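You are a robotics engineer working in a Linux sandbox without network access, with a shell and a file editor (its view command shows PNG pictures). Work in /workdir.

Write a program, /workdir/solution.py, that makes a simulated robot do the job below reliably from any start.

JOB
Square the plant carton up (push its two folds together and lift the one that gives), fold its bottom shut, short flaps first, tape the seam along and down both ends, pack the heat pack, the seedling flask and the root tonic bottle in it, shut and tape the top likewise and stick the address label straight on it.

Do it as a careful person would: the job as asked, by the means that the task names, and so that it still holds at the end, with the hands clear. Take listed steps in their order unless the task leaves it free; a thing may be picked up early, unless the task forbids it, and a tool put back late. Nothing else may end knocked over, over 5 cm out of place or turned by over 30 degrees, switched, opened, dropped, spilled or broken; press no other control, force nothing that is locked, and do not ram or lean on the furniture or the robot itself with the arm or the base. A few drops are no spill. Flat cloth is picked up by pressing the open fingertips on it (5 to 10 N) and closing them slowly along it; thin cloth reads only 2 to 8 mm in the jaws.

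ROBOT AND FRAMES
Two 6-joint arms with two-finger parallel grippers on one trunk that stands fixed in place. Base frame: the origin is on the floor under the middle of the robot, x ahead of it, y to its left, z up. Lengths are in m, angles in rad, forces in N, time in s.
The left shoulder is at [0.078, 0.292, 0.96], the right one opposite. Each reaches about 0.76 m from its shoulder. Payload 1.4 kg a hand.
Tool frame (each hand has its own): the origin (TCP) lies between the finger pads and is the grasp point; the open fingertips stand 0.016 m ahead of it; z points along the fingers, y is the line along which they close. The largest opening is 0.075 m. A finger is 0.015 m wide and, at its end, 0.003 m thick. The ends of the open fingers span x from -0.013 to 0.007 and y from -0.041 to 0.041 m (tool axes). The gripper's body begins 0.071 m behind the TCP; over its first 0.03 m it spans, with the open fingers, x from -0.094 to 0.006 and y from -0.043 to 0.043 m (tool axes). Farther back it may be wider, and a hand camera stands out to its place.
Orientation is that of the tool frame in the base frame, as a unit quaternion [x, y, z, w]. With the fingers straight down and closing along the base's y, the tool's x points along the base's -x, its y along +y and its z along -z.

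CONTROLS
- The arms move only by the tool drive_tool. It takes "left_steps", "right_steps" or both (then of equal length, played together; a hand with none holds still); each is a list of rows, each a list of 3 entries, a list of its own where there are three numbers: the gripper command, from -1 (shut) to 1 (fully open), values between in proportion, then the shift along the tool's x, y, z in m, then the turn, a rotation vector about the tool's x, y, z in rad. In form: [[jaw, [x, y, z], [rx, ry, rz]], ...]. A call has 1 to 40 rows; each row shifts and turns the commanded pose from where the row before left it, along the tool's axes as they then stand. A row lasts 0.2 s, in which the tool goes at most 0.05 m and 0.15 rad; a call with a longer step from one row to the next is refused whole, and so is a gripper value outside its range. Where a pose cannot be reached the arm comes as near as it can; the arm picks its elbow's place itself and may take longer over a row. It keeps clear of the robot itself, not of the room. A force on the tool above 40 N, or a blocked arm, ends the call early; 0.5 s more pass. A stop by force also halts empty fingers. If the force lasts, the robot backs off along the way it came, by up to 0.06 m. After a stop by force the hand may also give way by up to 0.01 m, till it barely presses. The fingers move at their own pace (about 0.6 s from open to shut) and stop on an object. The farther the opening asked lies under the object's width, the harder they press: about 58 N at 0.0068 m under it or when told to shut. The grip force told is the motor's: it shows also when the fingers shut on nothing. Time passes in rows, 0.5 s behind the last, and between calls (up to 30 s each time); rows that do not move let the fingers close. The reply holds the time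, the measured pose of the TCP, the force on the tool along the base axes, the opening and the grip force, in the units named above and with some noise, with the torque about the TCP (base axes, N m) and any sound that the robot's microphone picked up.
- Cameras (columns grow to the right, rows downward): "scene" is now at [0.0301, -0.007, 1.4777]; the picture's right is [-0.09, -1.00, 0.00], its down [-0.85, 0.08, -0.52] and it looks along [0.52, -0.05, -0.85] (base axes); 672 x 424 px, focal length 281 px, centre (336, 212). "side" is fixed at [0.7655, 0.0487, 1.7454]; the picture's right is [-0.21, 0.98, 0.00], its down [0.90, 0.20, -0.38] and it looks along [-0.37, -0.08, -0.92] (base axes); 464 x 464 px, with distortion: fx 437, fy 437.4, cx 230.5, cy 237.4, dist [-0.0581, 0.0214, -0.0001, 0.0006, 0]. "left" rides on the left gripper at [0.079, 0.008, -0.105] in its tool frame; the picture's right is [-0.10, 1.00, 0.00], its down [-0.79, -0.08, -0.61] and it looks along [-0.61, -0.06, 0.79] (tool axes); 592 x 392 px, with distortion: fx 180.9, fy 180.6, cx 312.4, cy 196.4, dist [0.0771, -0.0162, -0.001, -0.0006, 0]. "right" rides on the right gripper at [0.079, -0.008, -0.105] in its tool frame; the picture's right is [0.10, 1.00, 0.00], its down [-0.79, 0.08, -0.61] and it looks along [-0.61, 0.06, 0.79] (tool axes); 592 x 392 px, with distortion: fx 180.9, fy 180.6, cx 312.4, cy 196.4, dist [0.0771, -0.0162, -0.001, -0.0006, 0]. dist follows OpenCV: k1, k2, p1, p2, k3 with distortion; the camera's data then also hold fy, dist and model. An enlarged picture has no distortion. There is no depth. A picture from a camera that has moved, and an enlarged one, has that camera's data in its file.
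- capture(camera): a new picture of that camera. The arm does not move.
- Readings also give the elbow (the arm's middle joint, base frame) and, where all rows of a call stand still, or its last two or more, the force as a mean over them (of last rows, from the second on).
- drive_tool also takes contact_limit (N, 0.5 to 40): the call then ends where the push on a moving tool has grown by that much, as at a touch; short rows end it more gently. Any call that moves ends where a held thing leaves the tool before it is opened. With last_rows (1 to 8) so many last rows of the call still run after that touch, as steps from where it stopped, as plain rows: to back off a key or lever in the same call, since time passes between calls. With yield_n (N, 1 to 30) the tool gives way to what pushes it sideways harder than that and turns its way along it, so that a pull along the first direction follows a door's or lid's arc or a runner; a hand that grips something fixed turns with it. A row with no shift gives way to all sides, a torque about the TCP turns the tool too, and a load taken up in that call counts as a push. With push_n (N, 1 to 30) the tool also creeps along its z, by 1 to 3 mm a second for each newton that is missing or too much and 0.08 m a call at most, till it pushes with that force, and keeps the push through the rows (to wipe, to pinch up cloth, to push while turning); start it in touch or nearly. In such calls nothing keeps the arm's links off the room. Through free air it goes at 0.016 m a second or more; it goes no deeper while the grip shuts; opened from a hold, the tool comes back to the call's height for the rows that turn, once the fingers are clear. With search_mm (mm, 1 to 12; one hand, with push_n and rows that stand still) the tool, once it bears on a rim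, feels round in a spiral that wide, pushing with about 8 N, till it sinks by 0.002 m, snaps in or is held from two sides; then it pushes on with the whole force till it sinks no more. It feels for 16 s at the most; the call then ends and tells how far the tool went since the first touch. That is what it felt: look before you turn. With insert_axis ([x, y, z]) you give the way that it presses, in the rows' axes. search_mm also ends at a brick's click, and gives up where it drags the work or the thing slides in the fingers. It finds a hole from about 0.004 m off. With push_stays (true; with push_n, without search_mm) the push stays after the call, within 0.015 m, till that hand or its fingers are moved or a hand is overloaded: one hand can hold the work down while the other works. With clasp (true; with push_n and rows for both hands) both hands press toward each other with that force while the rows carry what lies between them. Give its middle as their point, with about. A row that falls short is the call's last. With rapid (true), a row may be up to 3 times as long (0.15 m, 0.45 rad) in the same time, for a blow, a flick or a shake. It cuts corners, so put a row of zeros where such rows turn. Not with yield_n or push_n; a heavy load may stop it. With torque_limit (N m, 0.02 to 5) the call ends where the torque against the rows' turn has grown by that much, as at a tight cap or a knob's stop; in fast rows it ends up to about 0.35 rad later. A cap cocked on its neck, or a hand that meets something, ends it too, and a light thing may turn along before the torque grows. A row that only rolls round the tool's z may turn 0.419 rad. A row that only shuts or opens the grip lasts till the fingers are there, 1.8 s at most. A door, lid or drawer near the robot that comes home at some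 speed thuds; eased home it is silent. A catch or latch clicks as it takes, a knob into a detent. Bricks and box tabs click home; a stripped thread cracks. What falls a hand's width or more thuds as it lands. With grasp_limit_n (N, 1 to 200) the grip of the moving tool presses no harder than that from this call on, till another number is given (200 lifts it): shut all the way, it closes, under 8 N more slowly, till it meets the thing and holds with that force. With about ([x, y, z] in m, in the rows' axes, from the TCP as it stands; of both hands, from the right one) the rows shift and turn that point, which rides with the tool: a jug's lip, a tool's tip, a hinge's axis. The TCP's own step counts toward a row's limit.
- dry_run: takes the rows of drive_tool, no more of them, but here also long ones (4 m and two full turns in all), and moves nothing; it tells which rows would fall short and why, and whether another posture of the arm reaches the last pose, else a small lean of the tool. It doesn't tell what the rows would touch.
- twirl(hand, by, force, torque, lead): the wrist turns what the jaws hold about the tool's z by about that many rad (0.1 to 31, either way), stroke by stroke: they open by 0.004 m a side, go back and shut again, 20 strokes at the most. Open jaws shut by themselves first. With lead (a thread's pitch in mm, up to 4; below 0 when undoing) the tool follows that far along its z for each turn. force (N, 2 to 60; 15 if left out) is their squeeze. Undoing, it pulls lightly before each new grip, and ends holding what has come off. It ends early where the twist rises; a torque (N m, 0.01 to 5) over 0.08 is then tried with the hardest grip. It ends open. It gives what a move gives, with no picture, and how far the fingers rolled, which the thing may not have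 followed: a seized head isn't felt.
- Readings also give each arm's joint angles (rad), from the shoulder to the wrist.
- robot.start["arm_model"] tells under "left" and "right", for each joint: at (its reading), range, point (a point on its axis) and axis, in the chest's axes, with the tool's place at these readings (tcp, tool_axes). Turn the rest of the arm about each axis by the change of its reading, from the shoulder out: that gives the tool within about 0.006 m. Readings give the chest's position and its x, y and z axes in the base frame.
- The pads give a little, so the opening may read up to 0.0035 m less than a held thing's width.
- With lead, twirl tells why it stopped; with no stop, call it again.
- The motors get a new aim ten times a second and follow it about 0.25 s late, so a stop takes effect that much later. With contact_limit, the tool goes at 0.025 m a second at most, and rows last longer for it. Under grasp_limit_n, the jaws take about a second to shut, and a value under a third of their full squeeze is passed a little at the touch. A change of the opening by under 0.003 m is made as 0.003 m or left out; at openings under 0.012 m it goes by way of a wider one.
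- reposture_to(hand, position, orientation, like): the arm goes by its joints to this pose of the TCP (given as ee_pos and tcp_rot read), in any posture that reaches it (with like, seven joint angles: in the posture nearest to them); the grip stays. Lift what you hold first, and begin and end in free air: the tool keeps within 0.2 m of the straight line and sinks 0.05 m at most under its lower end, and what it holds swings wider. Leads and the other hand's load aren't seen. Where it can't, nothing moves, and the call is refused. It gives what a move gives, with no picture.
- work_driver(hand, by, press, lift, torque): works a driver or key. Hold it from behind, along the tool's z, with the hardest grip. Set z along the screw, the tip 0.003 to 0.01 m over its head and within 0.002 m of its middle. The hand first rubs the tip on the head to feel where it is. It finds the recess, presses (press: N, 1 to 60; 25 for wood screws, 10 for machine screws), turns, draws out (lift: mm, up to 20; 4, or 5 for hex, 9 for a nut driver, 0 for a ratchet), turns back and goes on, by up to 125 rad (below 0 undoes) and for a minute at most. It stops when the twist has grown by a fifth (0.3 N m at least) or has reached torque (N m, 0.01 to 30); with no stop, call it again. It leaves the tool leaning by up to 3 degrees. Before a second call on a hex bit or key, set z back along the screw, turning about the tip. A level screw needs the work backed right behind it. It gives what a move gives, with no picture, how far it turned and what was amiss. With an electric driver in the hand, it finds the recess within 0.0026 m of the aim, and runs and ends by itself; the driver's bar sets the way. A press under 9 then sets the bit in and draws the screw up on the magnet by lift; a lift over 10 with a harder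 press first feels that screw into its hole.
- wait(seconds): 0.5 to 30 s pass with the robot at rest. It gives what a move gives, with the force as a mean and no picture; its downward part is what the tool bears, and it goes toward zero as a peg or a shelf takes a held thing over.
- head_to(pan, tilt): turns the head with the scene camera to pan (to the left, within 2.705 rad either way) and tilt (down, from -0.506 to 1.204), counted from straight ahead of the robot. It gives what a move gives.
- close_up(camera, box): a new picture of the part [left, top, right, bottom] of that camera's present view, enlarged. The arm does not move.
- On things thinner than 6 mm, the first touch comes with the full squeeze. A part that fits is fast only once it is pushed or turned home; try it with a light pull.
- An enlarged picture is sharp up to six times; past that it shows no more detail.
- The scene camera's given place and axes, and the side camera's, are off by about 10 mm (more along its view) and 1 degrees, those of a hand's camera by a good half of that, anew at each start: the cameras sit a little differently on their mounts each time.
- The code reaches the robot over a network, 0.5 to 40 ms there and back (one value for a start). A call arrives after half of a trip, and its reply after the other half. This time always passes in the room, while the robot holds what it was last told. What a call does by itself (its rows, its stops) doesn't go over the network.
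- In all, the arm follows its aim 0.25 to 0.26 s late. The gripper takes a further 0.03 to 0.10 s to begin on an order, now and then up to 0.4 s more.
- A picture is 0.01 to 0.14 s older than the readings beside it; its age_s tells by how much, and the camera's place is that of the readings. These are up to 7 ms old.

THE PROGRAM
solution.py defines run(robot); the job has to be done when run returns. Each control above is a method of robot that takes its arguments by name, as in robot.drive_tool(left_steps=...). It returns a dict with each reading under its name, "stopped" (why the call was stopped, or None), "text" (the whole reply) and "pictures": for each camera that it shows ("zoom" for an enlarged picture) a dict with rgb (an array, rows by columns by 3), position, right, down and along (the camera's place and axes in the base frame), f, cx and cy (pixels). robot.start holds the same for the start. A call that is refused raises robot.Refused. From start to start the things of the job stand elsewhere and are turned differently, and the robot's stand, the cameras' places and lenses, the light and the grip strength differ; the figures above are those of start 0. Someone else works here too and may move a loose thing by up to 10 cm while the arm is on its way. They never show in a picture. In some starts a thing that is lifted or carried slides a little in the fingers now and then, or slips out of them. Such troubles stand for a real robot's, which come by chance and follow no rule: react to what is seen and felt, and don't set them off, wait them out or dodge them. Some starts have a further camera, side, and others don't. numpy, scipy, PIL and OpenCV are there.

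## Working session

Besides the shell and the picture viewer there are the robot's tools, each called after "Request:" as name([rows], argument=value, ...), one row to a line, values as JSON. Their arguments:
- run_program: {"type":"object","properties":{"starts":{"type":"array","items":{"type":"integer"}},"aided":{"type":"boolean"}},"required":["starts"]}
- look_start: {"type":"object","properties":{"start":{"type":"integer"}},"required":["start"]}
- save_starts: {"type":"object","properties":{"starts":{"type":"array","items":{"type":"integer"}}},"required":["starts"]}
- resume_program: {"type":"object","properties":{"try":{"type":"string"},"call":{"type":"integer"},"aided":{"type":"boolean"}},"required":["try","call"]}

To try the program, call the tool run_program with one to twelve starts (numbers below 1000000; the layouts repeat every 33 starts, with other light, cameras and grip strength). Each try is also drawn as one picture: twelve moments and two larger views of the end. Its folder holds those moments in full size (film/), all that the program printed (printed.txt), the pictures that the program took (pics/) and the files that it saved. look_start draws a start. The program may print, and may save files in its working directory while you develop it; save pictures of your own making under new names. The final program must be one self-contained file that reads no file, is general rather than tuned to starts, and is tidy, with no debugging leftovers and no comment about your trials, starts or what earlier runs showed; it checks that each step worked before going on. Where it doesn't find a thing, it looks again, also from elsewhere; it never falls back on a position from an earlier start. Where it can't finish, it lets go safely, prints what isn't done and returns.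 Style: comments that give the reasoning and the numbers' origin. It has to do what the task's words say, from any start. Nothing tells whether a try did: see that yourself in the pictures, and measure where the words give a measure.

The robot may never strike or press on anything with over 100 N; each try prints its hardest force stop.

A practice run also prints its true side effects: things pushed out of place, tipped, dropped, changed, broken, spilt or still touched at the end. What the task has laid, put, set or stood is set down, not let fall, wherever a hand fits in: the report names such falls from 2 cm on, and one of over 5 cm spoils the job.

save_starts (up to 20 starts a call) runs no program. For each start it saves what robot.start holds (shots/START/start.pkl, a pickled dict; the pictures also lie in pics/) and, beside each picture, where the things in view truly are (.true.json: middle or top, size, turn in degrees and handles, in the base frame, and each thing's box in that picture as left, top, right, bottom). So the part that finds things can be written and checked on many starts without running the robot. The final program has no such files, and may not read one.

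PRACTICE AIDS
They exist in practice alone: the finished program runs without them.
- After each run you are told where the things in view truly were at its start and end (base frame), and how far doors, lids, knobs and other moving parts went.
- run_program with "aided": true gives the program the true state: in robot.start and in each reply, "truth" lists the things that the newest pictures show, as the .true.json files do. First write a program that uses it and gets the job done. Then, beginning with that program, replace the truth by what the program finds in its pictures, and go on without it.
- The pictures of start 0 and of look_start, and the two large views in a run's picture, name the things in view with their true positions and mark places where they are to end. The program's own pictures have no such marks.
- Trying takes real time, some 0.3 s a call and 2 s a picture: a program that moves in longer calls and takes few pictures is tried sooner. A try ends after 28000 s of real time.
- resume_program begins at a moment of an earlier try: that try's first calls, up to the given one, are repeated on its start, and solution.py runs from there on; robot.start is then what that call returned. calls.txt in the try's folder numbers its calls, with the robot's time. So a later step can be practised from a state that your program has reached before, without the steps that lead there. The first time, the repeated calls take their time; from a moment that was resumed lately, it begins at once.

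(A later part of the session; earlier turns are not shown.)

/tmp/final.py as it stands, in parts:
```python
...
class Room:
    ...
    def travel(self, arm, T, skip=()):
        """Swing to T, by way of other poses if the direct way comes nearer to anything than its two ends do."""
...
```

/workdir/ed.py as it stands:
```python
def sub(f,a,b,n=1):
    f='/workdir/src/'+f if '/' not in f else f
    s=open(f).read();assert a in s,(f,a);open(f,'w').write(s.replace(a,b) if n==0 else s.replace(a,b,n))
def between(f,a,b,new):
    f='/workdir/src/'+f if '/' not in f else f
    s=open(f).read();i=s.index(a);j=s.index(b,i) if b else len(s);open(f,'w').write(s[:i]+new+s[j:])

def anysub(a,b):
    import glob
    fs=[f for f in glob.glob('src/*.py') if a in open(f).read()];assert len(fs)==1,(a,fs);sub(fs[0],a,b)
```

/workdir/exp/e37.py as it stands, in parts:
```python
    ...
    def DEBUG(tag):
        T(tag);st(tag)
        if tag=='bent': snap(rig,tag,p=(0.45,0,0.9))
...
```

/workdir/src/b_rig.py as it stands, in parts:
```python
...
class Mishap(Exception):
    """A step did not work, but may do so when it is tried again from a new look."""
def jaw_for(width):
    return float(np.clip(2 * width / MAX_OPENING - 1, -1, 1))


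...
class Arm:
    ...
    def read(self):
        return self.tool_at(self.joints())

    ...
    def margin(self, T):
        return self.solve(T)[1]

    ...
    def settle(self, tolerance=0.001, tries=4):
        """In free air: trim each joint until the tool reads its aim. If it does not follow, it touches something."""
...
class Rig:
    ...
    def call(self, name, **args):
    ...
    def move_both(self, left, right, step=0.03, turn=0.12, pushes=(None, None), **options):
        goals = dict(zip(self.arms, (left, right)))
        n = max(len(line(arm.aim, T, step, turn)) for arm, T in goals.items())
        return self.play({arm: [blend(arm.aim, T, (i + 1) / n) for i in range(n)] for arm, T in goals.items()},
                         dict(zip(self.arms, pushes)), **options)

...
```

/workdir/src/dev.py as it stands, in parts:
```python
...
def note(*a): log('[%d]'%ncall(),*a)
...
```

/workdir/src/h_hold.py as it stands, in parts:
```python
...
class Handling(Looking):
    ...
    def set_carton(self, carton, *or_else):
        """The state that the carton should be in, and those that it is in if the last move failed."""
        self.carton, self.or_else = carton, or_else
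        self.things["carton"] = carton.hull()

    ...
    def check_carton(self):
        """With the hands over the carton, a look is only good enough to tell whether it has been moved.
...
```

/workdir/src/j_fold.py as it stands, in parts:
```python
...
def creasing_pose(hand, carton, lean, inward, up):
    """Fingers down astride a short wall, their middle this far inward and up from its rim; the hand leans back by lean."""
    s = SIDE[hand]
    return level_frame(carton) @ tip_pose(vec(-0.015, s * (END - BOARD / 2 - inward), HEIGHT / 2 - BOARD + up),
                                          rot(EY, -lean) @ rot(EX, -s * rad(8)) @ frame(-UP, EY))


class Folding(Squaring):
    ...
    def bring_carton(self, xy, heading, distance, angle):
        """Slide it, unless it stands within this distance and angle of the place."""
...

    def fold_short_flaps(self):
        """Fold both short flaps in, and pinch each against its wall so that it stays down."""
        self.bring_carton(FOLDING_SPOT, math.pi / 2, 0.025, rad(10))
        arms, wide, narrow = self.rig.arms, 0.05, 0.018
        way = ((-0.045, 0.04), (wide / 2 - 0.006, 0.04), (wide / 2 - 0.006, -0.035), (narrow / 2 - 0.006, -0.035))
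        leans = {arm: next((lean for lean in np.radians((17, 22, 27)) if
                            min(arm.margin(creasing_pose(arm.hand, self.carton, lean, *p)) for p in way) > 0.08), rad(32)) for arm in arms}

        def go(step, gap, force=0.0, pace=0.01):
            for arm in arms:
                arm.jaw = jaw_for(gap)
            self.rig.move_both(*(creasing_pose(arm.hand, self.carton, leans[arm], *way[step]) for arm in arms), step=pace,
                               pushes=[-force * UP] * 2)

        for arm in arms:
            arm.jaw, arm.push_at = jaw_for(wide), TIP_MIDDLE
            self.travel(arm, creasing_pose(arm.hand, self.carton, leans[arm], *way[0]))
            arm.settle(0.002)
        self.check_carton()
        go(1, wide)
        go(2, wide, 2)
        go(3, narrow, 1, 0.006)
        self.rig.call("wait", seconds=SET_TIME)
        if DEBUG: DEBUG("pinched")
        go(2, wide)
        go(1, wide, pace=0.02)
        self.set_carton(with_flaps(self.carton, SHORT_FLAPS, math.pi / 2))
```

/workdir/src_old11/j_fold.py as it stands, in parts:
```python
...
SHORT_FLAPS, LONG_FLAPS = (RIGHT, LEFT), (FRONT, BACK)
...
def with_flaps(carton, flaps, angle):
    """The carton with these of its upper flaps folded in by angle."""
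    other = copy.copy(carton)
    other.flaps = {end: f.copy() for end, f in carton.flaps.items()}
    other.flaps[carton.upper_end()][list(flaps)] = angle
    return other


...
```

```bash
cd /workdir && python3 -c "
import json;d=json.load(open('runs/155_start276/peek.json'));d.pop('truth');print(d)"; ./mont 1 1100 runs/155_start276/peek.png
```

```text
{'left_ee_pos': [0.4708, 0.1231, 0.9087], 'left_contact_force': [1.0, 0.7, 2.3], 'left_mean force': [1.64, 0.38, 2.27], 'left_opening': 0.0184, 'left_gripper_force': 4.4, 'left_joint angles': [0.363, 0.555, 0.0, 1.396, 0.862, 1.541, 0.333], 'right_ee_pos': [0.4644, -0.1093, 0.905], 'right_contact_force': [3.6, 0.9, 0.6], 'right_mean force': [3.69, 1.31, 1.63], 'right_opening': 0.0184, 'right_gripper_force': 0.1, 'right_joint angles': [0.396, 0.529, 0.0, 1.456, 0.803, 1.55, 0.391], 'stopped': None}
```

View /tmp/a.png

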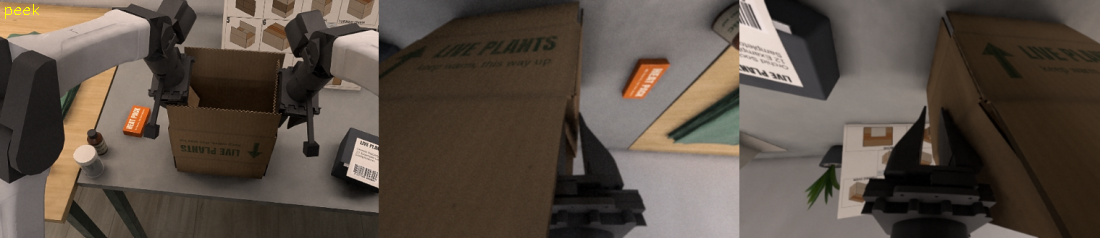

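```bash
cd /workdir && cat rc | head -12 | cut -c1-200; grep -n "def is_squeezing" -A4 src/b_rig.py; grep -n "def move_both" -A10 src/b_rig.py; cat > /tmp/f.py <<'EOF'
import pickle,glob,numpy as np
V=[]
for f in sorted(glob.glob('runs/1[345][0-9]_*/rec.pkl')):
    try: R=pickle.load(open(f,'rb'))
    except Exception as e: continue
    for i,r in enumerate(R):
        l=r.get('last') or {}
        if r.get('name')=='wait' and all(0.014<l.get(h+'_opening',0)<0.024 for h in('left','right')):
            V.append((f[5:17],l['left_gripper_force'],l['right_gripper_force'],l['left_opening'],l['right_opening']))
print(len(V));a=np.array([v[1:] for v in V]);print(np.sort(a[:,:2].ravel())[:25],a[:,:2].max(),a[:,2:].min(),a[:,2:].max());print([v for v in V if min(v[1:3])<2])
EOF
python3 /tmp/f.py
```

```text
#!/usr/bin/env python3
# ./rc RUN START a b [hand] : calls a..b with aim, told and read poses
import sys,pickle,numpy as np
np.set_printoptions(precision=3,suppress=True,linewidth=200)
run,start,a,b=map(int,sys.argv[1:5]);h=sys.argv[5] if len(sys.argv)>5 else 'left'
for r in pickle.load(open('/workdir/runs/%03d_start%d/rec.pkl'%(run,start),'rb')):
    if a<=r['n']<=b:
        l=r['last'];rows=r['args'].get(h+'_steps')
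        print(r['n'],r['name'][:6],len(rows) if rows else '-','aim',r['aim'][h][:3,3],'told',r['told'][h][:3,3],'read',np.array(l[h+'_ee_pos']),'q',np.round(l[h+'_joint angles'],2)[[0,1,3,4,5,6]],'F',
106:    def is_squeezing(self):
107-        """Jaws that are told to stop just short of shut press only if something is between them."""
108-        return self.rig.reply[self.hand + "_gripper_force"] > 3
109-
110-    def is_false_alarm(self, stop, poses, row):
273:    def move_both(self, left, right, step=0.03, turn=0.12, pushes=(None, None), **options):
274-        goals = dict(zip(self.arms, (left, right)))
275-        n = max(len(line(arm.aim, T, step, turn)) for arm, T in goals.items())
276-        return self.play({arm: [blend(arm.aim, T, (i + 1) / n) for i in range(n)] for arm, T in goals.items()},
277-                         dict(zip(self.arms, pushes)), **options)
278-
279-    def picture(self, camera, box=None):
280-        if box is None:
281-            return self.call("capture", camera=camera)["pictures"][camera]
282-        return self.call("close_up", camera=camera, box=[int(round(v)) for v in box])["pictures"]["zoom"]
67
[1.3 1.9 2.6 2.7 2.9 2.9 3.  3.  3.  3.  3.  3.  3.1 3.1 3.1 3.1 3.2 3.2
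 3.2 3.2 3.3 3.3 3.3 3.3 3.3] 5.4 0.0162 0.0189
[('148_start254', 3.8, 1.9, 0.0183, 0.0179), ('154_start275', 3.9, 1.3, 0.0185, 0.0185)]
```

```bash
cd /workdir && cat > /tmp/e.py <<'EOF'
exec(open('ed.py').read())
s=open('src/j_fold.py').read()
a=s.index('    def fold_short_flaps(self):')
s=s[:a]+'''    def fold_short_flaps(self):
        """Fold both short flaps in, and pinch each against its wall so that it stays down."""
        self.bring_carton(FOLDING_SPOT, math.pi / 2, 0.025, rad(10))
        arms, wide, narrow = self.rig.arms, 0.05, 0.018
        outside, over, down, pinch = (-0.045, 0.04), (wide / 2 - 0.006, 0.04), (wide / 2 - 0.006, -0.035), (narrow / 2 - 0.006, -0.035)
        leans = {arm: next((lean for lean in np.radians((17, 22, 27)) if
                            min(arm.margin(creasing_pose(arm.hand, self.carton, lean, *p)) for p in (outside, over, down, pinch)) > 0.08), rad(32))
                 for arm in arms}

        def go(working, place, gap, force=0.0, pace=0.01):
            for arm in working:
                arm.jaw = jaw_for(gap)
            self.rig.move_both(*(creasing_pose(arm.hand, self.carton, leans[arm], *place) if arm in working else arm.aim for arm in arms),
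                               step=pace, pushes=[-force * UP if arm in working else arm.push for arm in arms])

        def fold(working):
            """Returns the hands whose jaws feel no flap springing against them, which it does with 1.3 N and more."""
            go(working, over, wide)
            go(working, down, wide, 2)
            go(working, pinch, narrow, 1, 0.006)
            reply = self.rig.call("wait", seconds=SET_TIME)
            note("short flaps", reply["left_gripper_force"], reply["right_gripper_force"])
            return [arm for arm in arms if reply[arm.hand + "_gripper_force"] < 0.7]

        for arm in arms:
            arm.jaw, arm.push_at = jaw_for(wide), TIP_MIDDLE
            self.travel(arm, creasing_pose(arm.hand, self.carton, leans[arm], *outside))
            arm.settle(0.002)
        self.check_carton()
        missed = fold(arms)
        if len(missed) == 1:        # a flap that binds pushes the carton away, but now the other hand holds it
            go(missed, (pinch[0], FLAP + 0.02), narrow)
            go(missed, (outside[0], FLAP + 0.02), wide)
            go(missed, outside, wide)
            missed = fold(missed)
        if DEBUG: DEBUG("pinched")
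        go(arms, down, wide)
        go(arms, over, wide, pace=0.02)
        if missed:
            raise Mishap("a short flap has not folded")
        self.set_carton(with_flaps(self.carton, SHORT_FLAPS, math.pi / 2))
'''
open('src/j_fold.py','w').write(s)
EOF
python3 /tmp/e.py; grep -n "def call" -A16 src/b_rig.py | head -24; for s in 275 281; do ls runs/153_start$s/pics | grep png | tail -62 | tr '\n' ' ' | sed 's/.png//g; s/_zoom/z/g; s/_scene/S/g; s/_left/L/g; s/_right/R/g'; echo; done
```

```text
188:    def call(self, name, **args):
189-        reply = getattr(self.robot, name)(**args)
190-        if "left_ee_pos" in reply:
191-            self.reply = reply
192-            self.sounds += reply.get("heard") or ""
193-            if reply["stopped"] and name != "drive_tool":
194-                self.note_stop()
195-                raise Mishap(reply["stopped"])
196-        return reply
197-
198-    def play(self, paths, pushes=None, **options):
199-        """Run each arm's poses, one a row, side by side; a push is one force to change to, or one for each row."""
200-        n, commands = max(len(p) for p in paths.values()), {}
201-        for arm, path in paths.items():
202-            push = (pushes or {}).get(arm)
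203-            push = np.zeros(3) if push is None else np.asarray(push, float)
204-            pushed = push if push.ndim == 2 else np.linspace(arm.push, push, n + 1)[1:]
679L 680z 682L 684z 685z 686z 687z 688z 689z 691L 694L 697R 699z 700z 701z 702z 705L 706z 708L 711z 712z 713z 714z 715z 716z 718L 721L 724R 726z 727z 728z 729z 733L 734z 736L 738z 739z 740z 741z 742z 743z 745L 748L 752R 754z 755z 756z 757z 760L 761z 763L 765z 766z 767z 768z 769z 770z 772L 775L 778R 782L 785L 
118L 137z 138z 139z 140z 141z 144L 148L 167z 168z 169z 170z 171z 175L 179L 196z 197z 198z 199z 200z 201S 202z 205z 216S 217z 218z 219z 220z 221z 222z 223S 224z 225z 226z 227z 228z 229z 230S 231z 232z 233z 234z 235z 236z 237S 238z 239z 240z 241z 242z 243z 244S 245z 246z 247z 248z 249z 250z 251S 252z 254L 256L 
```

View /workdir/runs/153_start275/film.png

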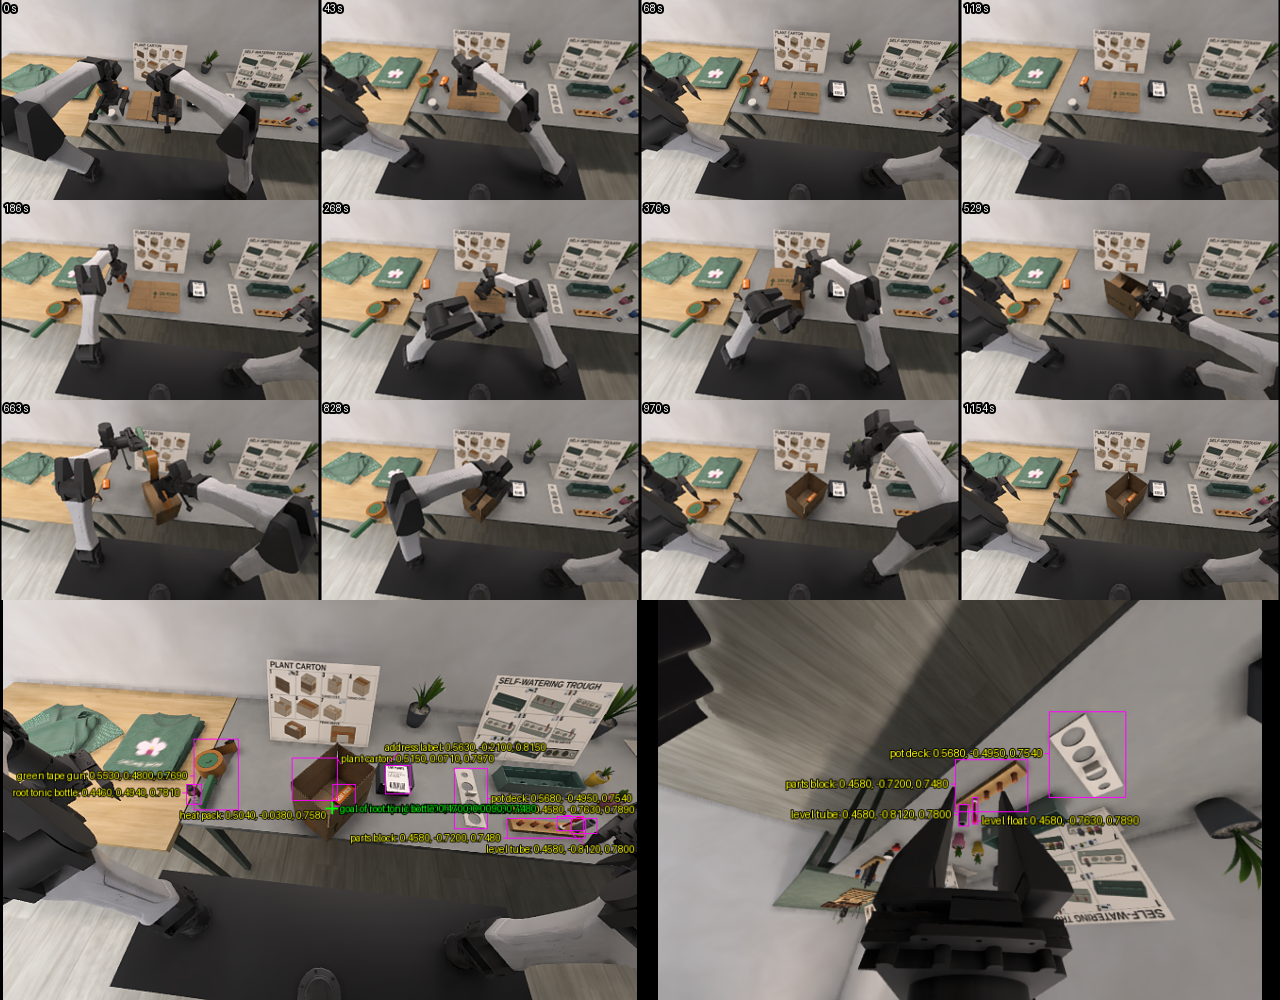

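```bash
cd /workdir && ls runs/153_start275/pics | grep png | sed -n '38,72p' | tr '\n' ' ' | sed 's/.png//g; s/_zoom/z/g; s/_scene/S/g; s/_left/L/g; s/_right/R/g'; echo; sed -n '88,135p' runs/153_start275/calls.txt | awk '{printf "%s:%d%s ", $1,$2,substr($4,1,2)}'; echo; sed -n '1,/def pack(/p' src/l_pack.py
```

```text
067z 068z 069z 070z 071z 072z 073z 074z 075z 077z 078z 080z 081z 082z 084z 086L 090L 108z 109z 110z 111z 112z 115L 118L 134z 135z 136z 137z 138z 141L 145L 161z 162z 163z 164z 
88:117dr 89:121dr 90:121cl 91:121cl 92:121cl 93:121cl 94:122cl 95:125dr 96:125ca 97:127dr 98:127dr 99:127ca 100:129dr 101:129dr 102:130dr 103:131dr 104:132dr 105:134dr 106:137dr 107:138dr 108:139dr 109:140dr 110:140re 111:143dr 112:144re 113:144cl 114:144cl 115:144cl 116:144cl 117:145cl 118:148dr 119:148ca 120:150dr 121:150dr 122:151dr 123:151ca 124:153dr 125:153dr 126:154dr 127:155dr 128:157dr 129:159dr 130:160dr 131:160dr 132:161dr 133:162dr 134:163re 135:165dr 


# -------------------------------------------------------------------- packing
# Hand and camera together are 0.2 m long, and the carton 0.22 m. To reach its floor with the heat pack, the hand
# goes in lengthwise. Flask and bottle are tall enough for the camera to stay outside, over a long flap; they stand
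# at mid-length, where the short flaps pass them by as they are creased.

ITEM_GRIP = 12          # N
PACKING_HEADING = rad(-37)      # of the carton's length: straight away from the left shoulder


def item_grip(name, slope, back, depth):
    """In the item's frame: the fingertips this far back from its middle and under its top."""
    return tip_pose(vec(-back, 0, HALF[name][2] - depth), pointing(0, rad(slope), math.pi), TIP_MIDDLE)


def width_at(name, grip):
    """The item's width in this grip: the bottle is narrower at its cap."""
    return 0.023 if name == "bottle" and grip is PACKING[name][0] else 2 * HALF[name][1]


def side_grip(slope, roll):
    """For a fallen flask or bottle: astride its middle, the fingers leaning toward its foot by slope."""
    return tip_pose(vec(0.009, 0, -0.004), pointing(0, rad(slope), rad(roll)), TIP_MIDDLE)


def pushed(I, spot, d):
    """Where the heat pack comes to lie when this spot of it is pushed along d; its corners, 0.05 m out, take the friction."""
    for _ in range(8):
        lever = np.cross(UP, I[:3, :3] @ spot)
        turn = lever @ d / 8 / (0.05 ** 2 + lever @ lever)
        I = pose(I[:3, 3] + d / 8 - turn * lever, rot(UP, turn) @ I[:3, :3])
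    return I


# For each item: the grip, and the item's place in a frame on the carton's floor.
PACKING = {"heat pack": (item_grip("heat pack", 72, 0.025, 0.015), pose((0.058, -0.02, 0.018), rot(EX, rad(-8)))),
           "flask": (item_grip("flask", 93, 0, 0.016), pose((-0.002, 0.038, 0.040), rot(UP, rad(-90)))),
           "bottle": (item_grip("bottle", 90, 0, 0.013), pose((-0.014, -0.04, 0.043), rot(UP, rad(90))))}


class Packing(Taping):
    """The left hand puts the items in from above; those that stand too far off for that are fetched nearer first."""

    def floor(self):
        return shifted(level_frame(self.carton, 1), (TABLE + BOARD - self.carton.T[2, 3]) * UP)

    def room_at(self, arm, T, *skip):
        """The room at T and on the way up from it. The fingers alone may come close to the table."""
        if arm.margin(T) < 0.04:
            return -1.0
        body = self.balls(arm, T)[len(self.held[arm.hand]) + FINGER_BALLS:]
        return min((body[:, 2] - body[:, 3]).min() - TABLE,
                   *(self.gap(arm, P, ("table", "arm", *skip), MAX_OPENING) for P in (T, self.above(arm, T, 0.03), self.above(arm, T, 0.06))))

    def above(self, arm, T, height):
        return lean_in(arm, shifted(T, height * UP))

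    def plan_take(self, name, grips, skews=(0,)):
        """The room, the tool's pose and the grip for taking this item; of equal ones, the first grip."""
        arm, I, best = self.rig.left, self.things[name].T, (-1.0, None, None)
        turns = np.arange(0, 360, 12) if self.things[name].is_round else np.add.outer(skews, (0, 180)).ravel()
        for grip in grips:
            for turn in np.radians(turns):
                T = I @ pose(R=rot(UP, turn)) @ grip
                P = lean_in(arm, T)
                tilt = apart(P, T)[1]
                if tilt < rad(7):
                    best = max(best, (min(self.room_at(arm, P), 0.008) + 0.001 * min(arm.margin(P), 0.5) - 0.01 * tilt, P, grip), key=lambda b: b[0])
            if best[0] > 0.008:
                break
        return best

    def take(self, name, T, grip):
        arm, held = self.rig.left, inv(self.places[name]) @ T
        arm.jaw, arm.push_at = OPEN, TIP_MIDDLE
        height = 0.16 if name == "flask" else 0.08      # in the hand's shadow its cap is as grey as the table
        T = self.reach_for(name, arm, lambda: (self.above(arm, self.places[name] @ held, height), self.places[name] @ held))
        arm.move(self.above(arm, T, 0.03))
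        self.close_in(arm, name, T)
        self.pick_up(arm, name, grip, width_at(name, grip), ITEM_GRIP)
        self.held["left"] = placed_balls(inv(grip), shape_of(name, pose()).shell())
        arm.move(self.above(arm, T, 0.03), self.above(arm, T, 0.06), step=0.015)

    def set_down(self, name, I, grip, height, shove=np.zeros(3)):
        """Lower the item from this height to its place I, shove it on, let go of it with little play, and rise again.

        If the hand is held up on its way down, it tries a little to the item's side that faces the robot.
        """
        arm = self.rig.left
        for aside in (0, 0.008, 0.008):
            I = shifted(I, -aside * unit(vec(I[0, 3] - BASE_X, I[1, 3] - BASE_Y, 0)))
            way = [lean_in(arm, shifted(I @ grip, h * UP), I[:3, 3] + h * UP) for h in np.linspace(height, 0, 7)]
            self.travel(arm, way[0])
            arm.move(way[1])
            arm.settle(0.002)
            if DEBUG: DEBUG("over")
            arm.move(*way[2:], step=0.012)
            note("down", name, arm.read()[:3, 3] - arm.aim[:3, 3])
            if arm.read()[2, 3] - arm.aim[2, 3] < 0.013:
                break
            arm.move(*way[-2::-1], step=0.02)
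        else:
            raise Mishap("the %s does not get down to its place" % name)
        arm.settle(0.002, 2)
        arm.move_by(shove - 0.002 * UP, step=0.004)
        if DEBUG: DEBUG("in")
        if arm.opening() < 0.01:
            raise Mishap("the %s has slipped from the jaws" % name)
        self.laid(arm, I)
        arm.grip(jaw_for(arm.opening() + 0.011))
        if arm.is_squeezing():
            arm.grip(jaw_for(arm.opening() + 0.008))
        arm.move(*way[-2::-1], step=0.02)

    def free_spot(self, name, grip, stored, stances):
        """The room and the item's pose at a spot far to the left, where this grip can set it down in one of these stances.

        It must be possible to take it again from there, and those that are stored too.
        """
        arm, best = self.rig.left, (-1.0, None, -1.0)
        others = [t for other, t in self.things.items() if other != name]
        hands = [self.balls(arm, self.plan_take(other, [PACKING[other][0]])[1], MAX_OPENING) for other in stored]
        middles = [np.array([(*t.T[:3, 3], t.half[1] + 0.005)]) for t in others if t.is_round]
        for y in self.bench_edge - np.arange(0.035, 0.2, 0.02):
            for x, stance in product(np.arange(self.table_edge + 0.04, 0.6, 0.02), stances):
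                F, worth = flat_pose(x, y, math.atan2(y - BASE_Y, x - BASE_X)), 0.1 * y - 0.02 * abs(x - (0.55 if name == "heat pack" else 0.3))
                I, item = F @ stance, shape_of(name, F @ stance)
                again = I @ side_grip(45, 0) if has_fallen(I) else F @ STANCE[name] @ PACKING[name][0]
                room = min(0.015, arm.margin(again) / 8 + 0.005, arm.margin(I @ grip) / 8)
                if room > 0 and room + worth > best[0]:
                    room = min(room, clearance(item.shell(), others) - 0.005, *map(item.gap, hands + middles))
                if room > -0.01 and room + worth > best[0]:
                    room = min(room, *(self.room_at(arm, lean_in(arm, T), name) for T in (I @ grip, again)))
                    best = max(best, (room + worth, I, room), key=lambda b: b[0])
        note("spot", name, best[1] is not None and best[1][:2, 3], best[2])
        return best[2], best[1]

    def plan_fetch(self, name):
        """The room, the tool's pose, the grip, and the stances in which the item may be set down."""
        if has_fallen(self.places[name]):
            return (-1.0,) if name == "heat pack" else self.plan_righting(name)
        grips = [item_grip(name, slope, back, depth) for slope in (70, 60, 50, 42, 35, 28) for back, depth in
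                 (((0, 0.03), (0, 0.042)) if self.things[name].is_round else ((0.02, 0.016), (0, 0.016), (-0.02, 0.016)))]
        return (*self.plan_take(name, grips, (0, -12, 12)), [STANCE[name]])

    def plan_righting(self, name):
        """Fingers that come from its lid's side can stand it up. If it lies wrong for that, it is first turned round."""
        upright = [pose(R=rot(UP, a)) @ STANCE[name] for a in np.radians((0, 40, -40, 65, -65, 90, -90))]
        round_about = [pose(R=rot(UP, a)) @ FALLEN[name] for a in np.radians((180, 150, -150, 120, -120))]
        best = (-1.0,)
        for slopes, stances in (((45, 35, 55, 28), upright), ((0, 20, -20, -40, -55), round_about)):
            for grip in (side_grip(slope, roll) for slope in slopes for roll in (0, 180)):
                T = self.places[name] @ grip
                if (room := self.room_at(self.rig.left, T)) > max(best[0], 0):
                    best = max(best, (min(room, self.free_spot(name, grip, [], stances)[0]), T, grip, stances), key=lambda b: b[0])
                if best[0] > 0.005:
                    return best
        return best

    def pushing_pose(self, point, d):
        """An arm, and the pose from which its shut fingertips can push this point of the heat pack along d."""
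        item, fingers = self.things["heat pack"], hand_balls(0.0)
        for arm in self.rig.arms:
            bearing = math.atan2(point[1] - SIDE[arm.hand] * BASE_Y, point[0] - BASE_X)
            for slope, roll in ((s, r) for s in (60, 50, 42, 36, 31, 27) for r in (180, 135, -135, 105, -105)):
                T = tip_pose(point - 0.003 * UP, pointing(bearing, rad(slope), rad(roll)))
                back = next((b for b in np.arange(0.01, 0.06, 0.004) if item.gap(placed_balls(shifted(T, -b * unit(d)), fingers)) > 0.005), 1.0)
                T, stroke = shifted(T, -back * unit(d)), d + 0.008 * unit(d)
                way = [shifted(T, s) for s in (0.03 * UP, *np.linspace(0 * d, stroke, 4))]
                skips = [("arm", "heat pack")] * 2 + [("arm", "heat pack", "carton")] * 3      # the flat carton is pushed along
                if min(map(arm.margin, way)) > 0.06 and min(self.gap(arm, P, skip, 0.0) for P, skip in zip(way, skips)) > 0.004:
                    return arm, T, stroke
        return None

    def heat_pack_strokes(self):
        """The spots on it and the strokes that would help, the best first."""
        I, (a, b, c) = self.places["heat pack"], HALF["heat pack"]
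        others = [t for name, t in self.things.items() if name not in ("heat pack", "carton")]
        if has_fallen(I):       # from standing on its edge it tips over at a push high up
            return sorted(((vec(u, 0.02 * I[2, 1], s * c), -0.03 * s * I[:3, 2]) for s in (-1, 1) for u in (0, -0.02, 0.02)),
                          key=lambda stroke: -min(0.03, clearance(shape_of("heat pack", shifted(I, 1.5 * stroke[1])).shell(), others)))

        def cost(I):
            x, y = I[:2, 3] - (BASE_X, BASE_Y)
            crowded = max(0, 0.035 - clearance(shape_of("heat pack", I).shell(), others))
            return math.hypot(x, y) + 0.1 * math.sin(yaw_of(I) - math.atan2(y, x)) ** 2 + 3 * crowded

        spots = [(vec(u, s * b, 0), -s * EY) for s in (-1, 1) for u in (-0.034, -0.024, -0.012, 0, 0.012, 0.024, 0.034)]
        spots += [(vec(s * a, u, 0), -s * EX) for s in (-1, 1) for u in (-0.016, 0, 0.016)]
        strokes = [(spot, length * I[:3, :3] @ rot(UP, rad(slant)) @ inward)
                   for spot, inward in spots for slant in (-35, 0, 35) for length in (0.03, 0.05, 0.07)]
        gains = [cost(I) - cost(pushed(I, *stroke)) for stroke in strokes]
        # Near a corner the fingertips often slip off, so such a stroke counts half.
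        ranked = sorted(zip(gains, strokes), key=lambda s: -s[0] * (0.5 if np.linalg.norm(s[1][0]) > math.hypot(0.03, b) else 1))
        return [stroke for gain, stroke in ranked if gain > 0.005]

    def nudge_heat_pack(self):
        """Where it lies too far off and crosswise for the jaws, push it nearer and round. Returns whether there was a way."""
        I = self.places["heat pack"]
        for spot, d in self.heat_pack_strokes():
            if plan := self.pushing_pose(apply(I, spot), d):
                break
        else:
            return False
        arm, T, stroke = plan
        note("nudge", arm.hand, I[:2, 3], math.degrees(yaw_of(I)), spot, d, math.degrees(yaw_of(pushed(I, spot, d))))
        arm.jaw, arm.push_at, held = SHUT, TIP_MIDDLE, inv(I) @ T
        T = self.reach_for("heat pack", arm, lambda: (self.above(arm, self.places["heat pack"] @ held, 0.07), self.places["heat pack"] @ held))
        arm.move(shifted(T, 0.025 * UP))
        arm.settle(0.002)
        arm.move(T, step=0.008)
        arm.settle(0.002, 2)
        if DEBUG: DEBUG("nudge")
        arm.move_by(stroke, step=0.006, push=0.5 * unit(d))
        if DEBUG: DEBUG("nudged")
        self.put("heat pack", pushed(self.places["heat pack"], spot, d))
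        arm.move(self.above(arm, shifted(arm.aim, -0.006 * unit(d)), 0.04), step=0.012)
        return True

    def in_the_way(self, edge):
        """The items that do not stand to the left of edge, or not so that the packing grip can take them."""
        return [name for name in ITEMS if name in self.places and
                (has_fallen(self.places[name]) or self.things[name].points()[:, 1].min() < edge
                 or self.plan_take(name, [PACKING[name][0]])[0] < 0.004)]

    def clear_table(self, edge):
        for _ in range(16):
            plans = {name: self.plan_fetch(name) for name in self.in_the_way(edge)}
            stored = [name for name in ITEMS if name in self.places and name not in plans]
            if not plans:
                return True
            name = max(plans, key=lambda name: round(plans[name][0], 3) + 0.001 * self.places[name][1, 3])
            note("fetch", name, plans[name][0])
            if plans[name][0] > 0.002:
                _, T, grip, stances = plans[name]
                I = self.free_spot(name, grip, stored, stances)[1]
                if I is None:
                    break
                self.take(name, T, grip)
                self.set_down(name, I, grip, 0.06)
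            elif not ("heat pack" in plans and self.nudge_heat_pack()):
                break
            self.look_round()
        return False

    def pack(self, name):
```

```bash
cd /workdir && P=$PWD/runs/153_start275/pics; Q=$PWD/runs/153_start281/pics; ./mont 4 280 $P/112_zoom.png $P/115_left.png $P/118_left.png $P/138_zoom.png $Q/171_zoom.png $Q/175_left.png $Q/179_left.png $Q/200_zoom.png; grep "spot\|fetch\|down \|pick\|close in" runs/154_start275/log.txt | head -12 | cut -c1-110;echo; grep "spot\|fetch\|down \|pick\|close in" runs/154_start281/log.txt | head -15 | cut -c1-110; sed -n '/def pack(/,$p' src/l_pack.py
```

```text
[75] close in [-0.0004  0.0013  0.0009]
[80] pick gun 0.0218 0.022
[95] fetch flask 0.0085
[95] spot flask [0.38  0.491] 0.015
[101] close in [ 0.0008 -0.0011 -0.0008]
[106] pick flask 0.0523 0.053
[112] down flask [-0.0029 -0.0027  0.0004]
[122] fetch heat pack 0.008305920305317762
[122] spot heat pack [0.54  0.491] 0.015
[131] close in [-0.0003  0.0009  0.0055]
[133] pick heat pack 0.0496 0.05
[140] down heat pack [-0.0005 -0.0011  0.0006]

[77] close in [-0.002  -0.0009  0.001 ]
[80] pick gun 0.0218 0.022
[96] fetch flask 0.0085
[96] spot flask [0.348 0.395] 0.015
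[102] close in [-0.0003  0.0004 -0.0006]
[103] pick flask 0.0511 0.053
[110] down flask [-0.0015 -0.0013 -0.0015]
[120] fetch heat pack 0.008171584915543708
[120] spot heat pack [0.568 0.395] 0.015
[130] close in [-0.0003  0.0002  0.0018]
[135] pick heat pack 0.0496 0.05
[140] down heat pack [-0.0007  0.0003 -0.0008]
[149] fetch bottle 0.008243821369445044
[149] spot bottle [0.448 0.395] 0.01101527049642861
[157] close in [-0.0011 -0.0003 -0.0002]
    def pack(self, name):
        grip, place = PACKING[name]
        self.bring_carton(PACKING_SPOT, PACKING_HEADING, 0.025, rad(10))
        self.open_short_flaps()
        self.clear_table(0.0)
        room, T, _ = self.plan_take(name, [grip])
        if room < -0.004 or has_fallen(self.places[name]):
            raise Mishap("the hand finds no room at the %s" % name)
        self.take(name, T, grip)
        shove = 0.014 * (name == "heat pack") * self.floor()[:3, 0]       # against the far wall, to leave the bottle room
        self.set_down(name, self.floor() @ place, grip, 0.21, shove)
```

View /tmp/a.png

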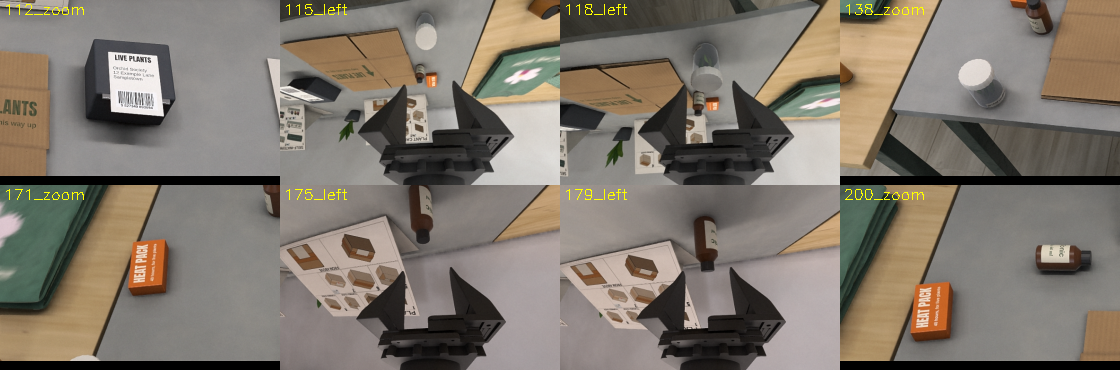

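```bash
cd /workdir && cat > /tmp/f.py <<'EOF'
import pickle,glob,re,numpy as np
n=0;seen=set()
for f in sorted(glob.glob('runs/1[2345][0-9]_*/log.txt')):
    L=open(f).read().split('\n');R=None
    if not any('===== 1 ' in l for l in L) or not any('calibration' in l for l in L): continue
    n+=1;last=None;k=0
    for l in L:
        m=re.match(r'\[(\d+)\] pick (.*?) 0',l)
        if m: last=(int(m[1]),m[2]);k+=1
        m=re.match(r'\[(\d+)\] MISHAP .*(left hand\): the held thing|slipped from)',l)
        if m and last:
            R=R or {r['n']:r for r in pickle.load(open(f[:-7]+'rec.pkl','rb'))}
            c=int(m[1]);a,b=R[last[0]]['last'],R[c]['last']
            print(f[5:17],'pick#',k,last[1],'calls+',c-last[0],'dt %.1f'%(b['time']-a['time']),'d',np.round(np.array(b['left_ee_pos'])-a['left_ee_pos'],3))
print(n)
EOF
python3 /tmp/f.py; P=$PWD/runs/153_start275/pics; ./mont 4 280 $P/141_left.png $P/145_left.png $P/16[1-6]_zoom.png; sed -n '135,142p' runs/153_start275/calls.txt | awk '{printf "%s:%d%s ", $1,$2,substr($4,1,2)}'
```

```text
128_start220 pick# 1 gun calls+ 2 dt 2.0 d [0.009 0.001 0.058]
136_start239 pick# 4 bottle calls+ 1 dt 1.4 d [-0.007  0.001  0.027]
140_start248 pick# 11 gun calls+ 1 dt 1.2 d [0.006 0.004 0.06 ]
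148_start254 pick# 10 gun calls+ 1 dt 1.7 d [0.004 0.001 0.054]
148_start256 pick# 4 bottle calls+ 1 dt 3.0 d [-0.003  0.002  0.057]
148_start257 pick# 3 heat pack calls+ 1 dt 2.9 d [-0.005  0.001  0.059]
148_start257 pick# 5 bottle calls+ 1 dt 1.9 d [-0.01   0.001  0.051]
148_start262 pick# 5 heat pack calls+ 2 dt 2.1 d [-0.001  0.004  0.06 ]
154_start275 pick# 9 gun calls+ 1 dt 1.6 d [0.003 0.004 0.059]
47
135:165dr 136:166re 137:166cl 138:166cl 139:166cl 140:167cl 141:167cl 142:172dr 
```

View /tmp/a.png

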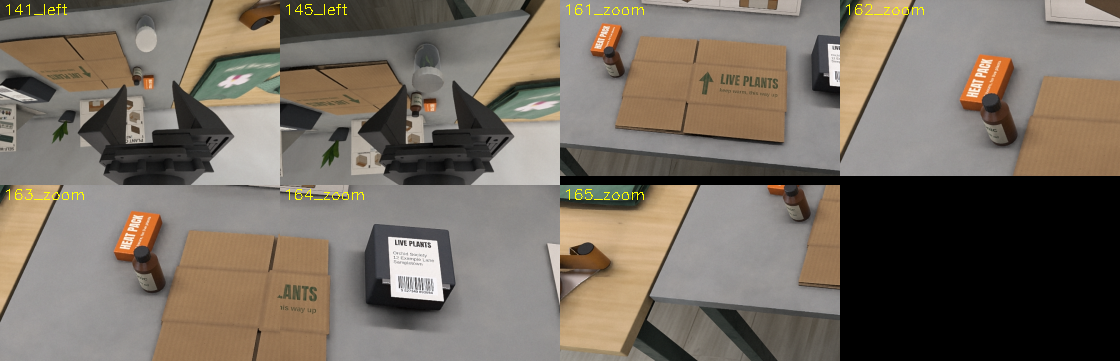

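Request:
resume_program(try="153_start275", call=128, aided=true)

```text
start 275: the program ran to its end; ended at 158 s after 4 calls; force stops 0; side effects: mo flask is still touched; picture: runs/156_start275/film.png
truly, at the start (base frame, m): heat pack middle [0.628, 0.355, 0.751], turned -3.0 degrees; plant carton inside top [0.476, 0.17, 0.818], turned -90.0 degrees; seedling flask middle [0.397, 0.357, 0.779], turned -26.0 degrees; root tonic bottle middle [0.544, 0.311, 0.781], turned -164.0 degrees; address label middle [0.563, -0.21, 0.815], turned -90.0 degrees; plant carton left bottom flap middle [0.436, 0.205, 0.748], turned to 0.0 degrees (shut 90.0, open 0.0); plant carton back bottom flap middle [0.432, 0.02, 0.751], turned to 0.0 degrees (shut 90.0, open 0.0); plant carton front bottom flap middle [0.432, 0.17, 0.742], turned to 0.0 degrees (shut 90.0, open 0.0); plant carton left wall middle [0.526, 0.205, 0.748], turned to 2.0 degrees (shut 90.0, open 0.0); plant carton back wall middle [0.526, 0.02, 0.751], turned to 178.0 degrees (shut 90.0, open 0.0); plant carton left top flap middle [0.616, 0.205, 0.748], turned to 0.0 degrees (shut 90.0, open 0.0); plant carton front top flap middle [0.62, 0.17, 0.742], turned to 0.0 degrees (shut 90.0, open 0.0); plant carton back top flap middle [0.62, 0.02, 0.751], turned to 0.0 degrees (shut 90.0, open 0.0); green tape gun middle [0.557, 0.479, 0.769], turned 2.0 degrees; label feeder middle [0.589, -0.21, 0.777], turned -90.0 degrees
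truly, at the end (base frame, m): plant carton middle [0.526, 0.17, 0.742], turned -90.0 degrees; heat pack middle [0.628, 0.355, 0.751], turned -3.0 degrees; plant carton inside top [0.476, 0.17, 0.818], turned -90.0 degrees; seedling flask middle [0.392, 0.367, 0.78], turned -27.0 degrees; root tonic bottle middle [0.544, 0.311, 0.781], turned -164.0 degrees; address label middle [0.563, -0.21, 0.815], turned -90.0 degrees; plant carton left bottom flap middle [0.436, 0.205, 0.748], turned to 0.0 degrees (shut 90.0, open 0.0); plant carton front bottom flap middle [0.432, 0.17, 0.742], turned to 0.0 degrees (shut 90.0, open 0.0); plant carton left wall middle [0.526, 0.205, 0.748], turned to 2.0 degrees (shut 90.0, open 0.0); plant carton left top flap middle [0.616, 0.205, 0.748], turned to 0.0 degrees (shut 90.0, open 0.0); plant carton front top flap middle [0.62, 0.17, 0.742], turned to 0.0 degrees (shut 90.0, open 0.0); plant carton back bottom flap middle [0.432, 0.02, 0.751], turned to 0.0 degrees (shut 90.0, open 0.0); green tape gun middle [0.286, 0.727, 0.769], turned -22.0 degrees; parts block middle [0.458, -0.72, 0.748], turned -90.0 degrees; level float middle [0.458, -0.763, 0.789], turned -90.0 degrees; plant carton back wall middle [0.526, 0.02, 0.751], turned to 178.0 degrees (shut 90.0, open 0.0)
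truly, parts that move: plant carton left bottom flap turns from 90 (shut) to 0 (open) degrees: 0 at the start, 0 to 0 on the way, 0 at the end; plant carton back bottom flap turns from 90 (shut) to 0 (open) degrees: 0 at the start, 0 to 0 on the way, 0 at the end; plant carton front bottom flap turns from 90 (shut) to 0 (open) degrees: 0 at the start, 0 to 0 on the way, 0 at the end; plant carton left wall turns from 90 (shut) to 0 (open) degrees: 2 at the start, 2 to 2 on the way, 2 at the end; plant carton back wall turns from 90 (shut) to 0 (open) degrees: 178 at the start, 178 to 178 on the way, 178 at the end; plant carton left top flap turns from 90 (shut) to 0 (open) degrees: 0 at the start, 0 to 0 on the way, 0 at the end; plant carton front top flap turns from 90 (shut) to 0 (open) degrees: 0 at the start, 0 to 0 on the way, 0 at the end; plant carton back top flap turns from 90 (shut) to 0 (open) degrees: 0 at the start, 0 to 0 on the way, 0 at the end
```

```bash
cd /workdir && python3 -c "
import json;d=json.load(open('runs/156_start275/peek.json'));print([t for t in d.pop('truth') if 'flask' in t['name']]);print({k:v for k,v in d.items() if 'right' not in k})"; ./mont 1 1100 runs/156_start275/peek.png; grep -n "def grip" -A16 src/b_rig.py; ./rc 154 275 101 112 | cut -c1-170; sed -n '72,80p' runs/153_start275/calls.txt | awk '{printf "%s:%d%s ", $1,$2,substr($4,1,2)}'
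```

```text
[{'name': 'seedling flask', 'centre': [0.392, 0.367, 0.78], 'yaw': -27.0, 'tilt': 0}]
{'left_ee_pos': [0.389, 0.3691, 0.8087], 'left_contact_force': [-1.6, -0.4, 0.8], 'left_mean force': [-0.91, -0.73, 0.75], 'left_opening': 0.0523, 'left_gripper_force': 7.5, 'left_joint angles': [-0.216, 0.3, 0.0, 2.217, 0.258, 1.501, -0.188], 'stopped': None}
150:    def grip(self, jaw, force=None):
151-        self.jaw = jaw
152-        options = {} if force is None else {"grasp_limit_n": force}
153-        self.rig.play({self: [self.aim]}, {self: self.push}, **options)
154-        return self.opening()
155-
156-    def ease(self):
157-        """A load that has slid down in the jaws lands early. The arm must not press on it, or it would drop as they open."""
158-        if self.read()[2, 3] > self.aim[2, 3] + 0.008:
159-            self.restart()
160-        self.move(self.aim)
161-
162-    def settle(self, tolerance=0.001, tries=4):
163-        """In free air: trim each joint until the tool reads its aim. If it does not follow, it touches something."""
164-        before = math.inf
165-        for _ in range(tries):
166-            d, a = apart(self.read(), self.aim)
101 drive_ 3 aim [0.389 0.358 0.805] told [0.391 0.356 0.834] read [0.394 0.359 0.808] q [-0.18  0.31  2.2   0.26  1.52 -0.17] F [-2.  0.  3.] op 0.075 
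102 drive_ 1 aim [0.389 0.358 0.805] told [0.391 0.357 0.804] read [0.394 0.36  0.808] q [-0.18  0.31  2.2   0.26  1.51 -0.17] F [ 2. -0. -2.] op 0.075 
103 drive_ 1 aim [0.389 0.358 0.805] told [0.394 0.359 0.811] read [0.391 0.36  0.809] q [-0.19  0.3   2.21  0.27  1.51 -0.17] F [ 0. -1. -3.] op 0.075 
104 drive_ 1 aim [0.389 0.358 0.805] told [0.389 0.361 0.812] read [0.394 0.36  0.809] q [-0.18  0.31  2.21  0.26  1.52 -0.17] F [ 1.  0. -1.] op 0.075 
105 drive_ 1 aim [0.389 0.358 0.805] told [0.398 0.36  0.811] read [0.392 0.36  0.809] q [-0.18  0.31  2.2   0.27  1.52 -0.17] F [-2.  0. -0.] op 0.075 
106 drive_ 1 aim [0.389 0.358 0.805] told [0.394 0.359 0.81 ] read [0.392 0.36  0.809] q [-0.18  0.31  2.2   0.27  1.51 -0.17] F [-2.  0. -0.] op 0.052 
107 drive_ 4 aim [0.389 0.358 0.865] told [0.394 0.359 0.81 ] read [0.392 0.359 0.868] q [-0.18  0.18  2.09  0.51  1.51 -0.17] F [ 1. -1. -5.] op 0.052 
108 drive_ 6 aim [0.377 0.489 0.865] told [0.395 0.36  0.876] read [0.379 0.494 0.867] q [-0.55  0.3   1.94  0.54  1.58  0.01] F [ 1. -0. -0.] op 0.052 
109 drive_ 1 aim [0.377 0.489 0.855] told [0.378 0.496 0.868] read [0.378 0.495 0.857] q [-0.55  0.32  1.96  0.5   1.58  0.01] F [ 1. -0.  2.] op 0.052 
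110 drive_ 1 aim [0.377 0.489 0.855] told [0.377 0.495 0.854] read [0.38  0.493 0.857] q [-0.54  0.32  1.96  0.49  1.58  0.02] F [-3. -1. -2.] op 0.052 
111 drive_ 1 aim [0.377 0.489 0.855] told [0.387 0.496 0.868] read [0.379 0.493 0.859] q [-0.54  0.31  1.96  0.5   1.58  0.02] F [ 2.  2. -3.] op 0.052 
112 drive_ 5 aim [0.377 0.489 0.805] told [0.383 0.493 0.869] read [0.377 0.491 0.81 ] q [-0.54  0.4   2.06  0.31  1.58  0.02] F [-0.  2.  2.] op 0.052 
72:94ca 73:98dr 74:99dr 75:99ca 76:103dr 77:104dr 78:105dr 79:105dr 80:106dr 
```

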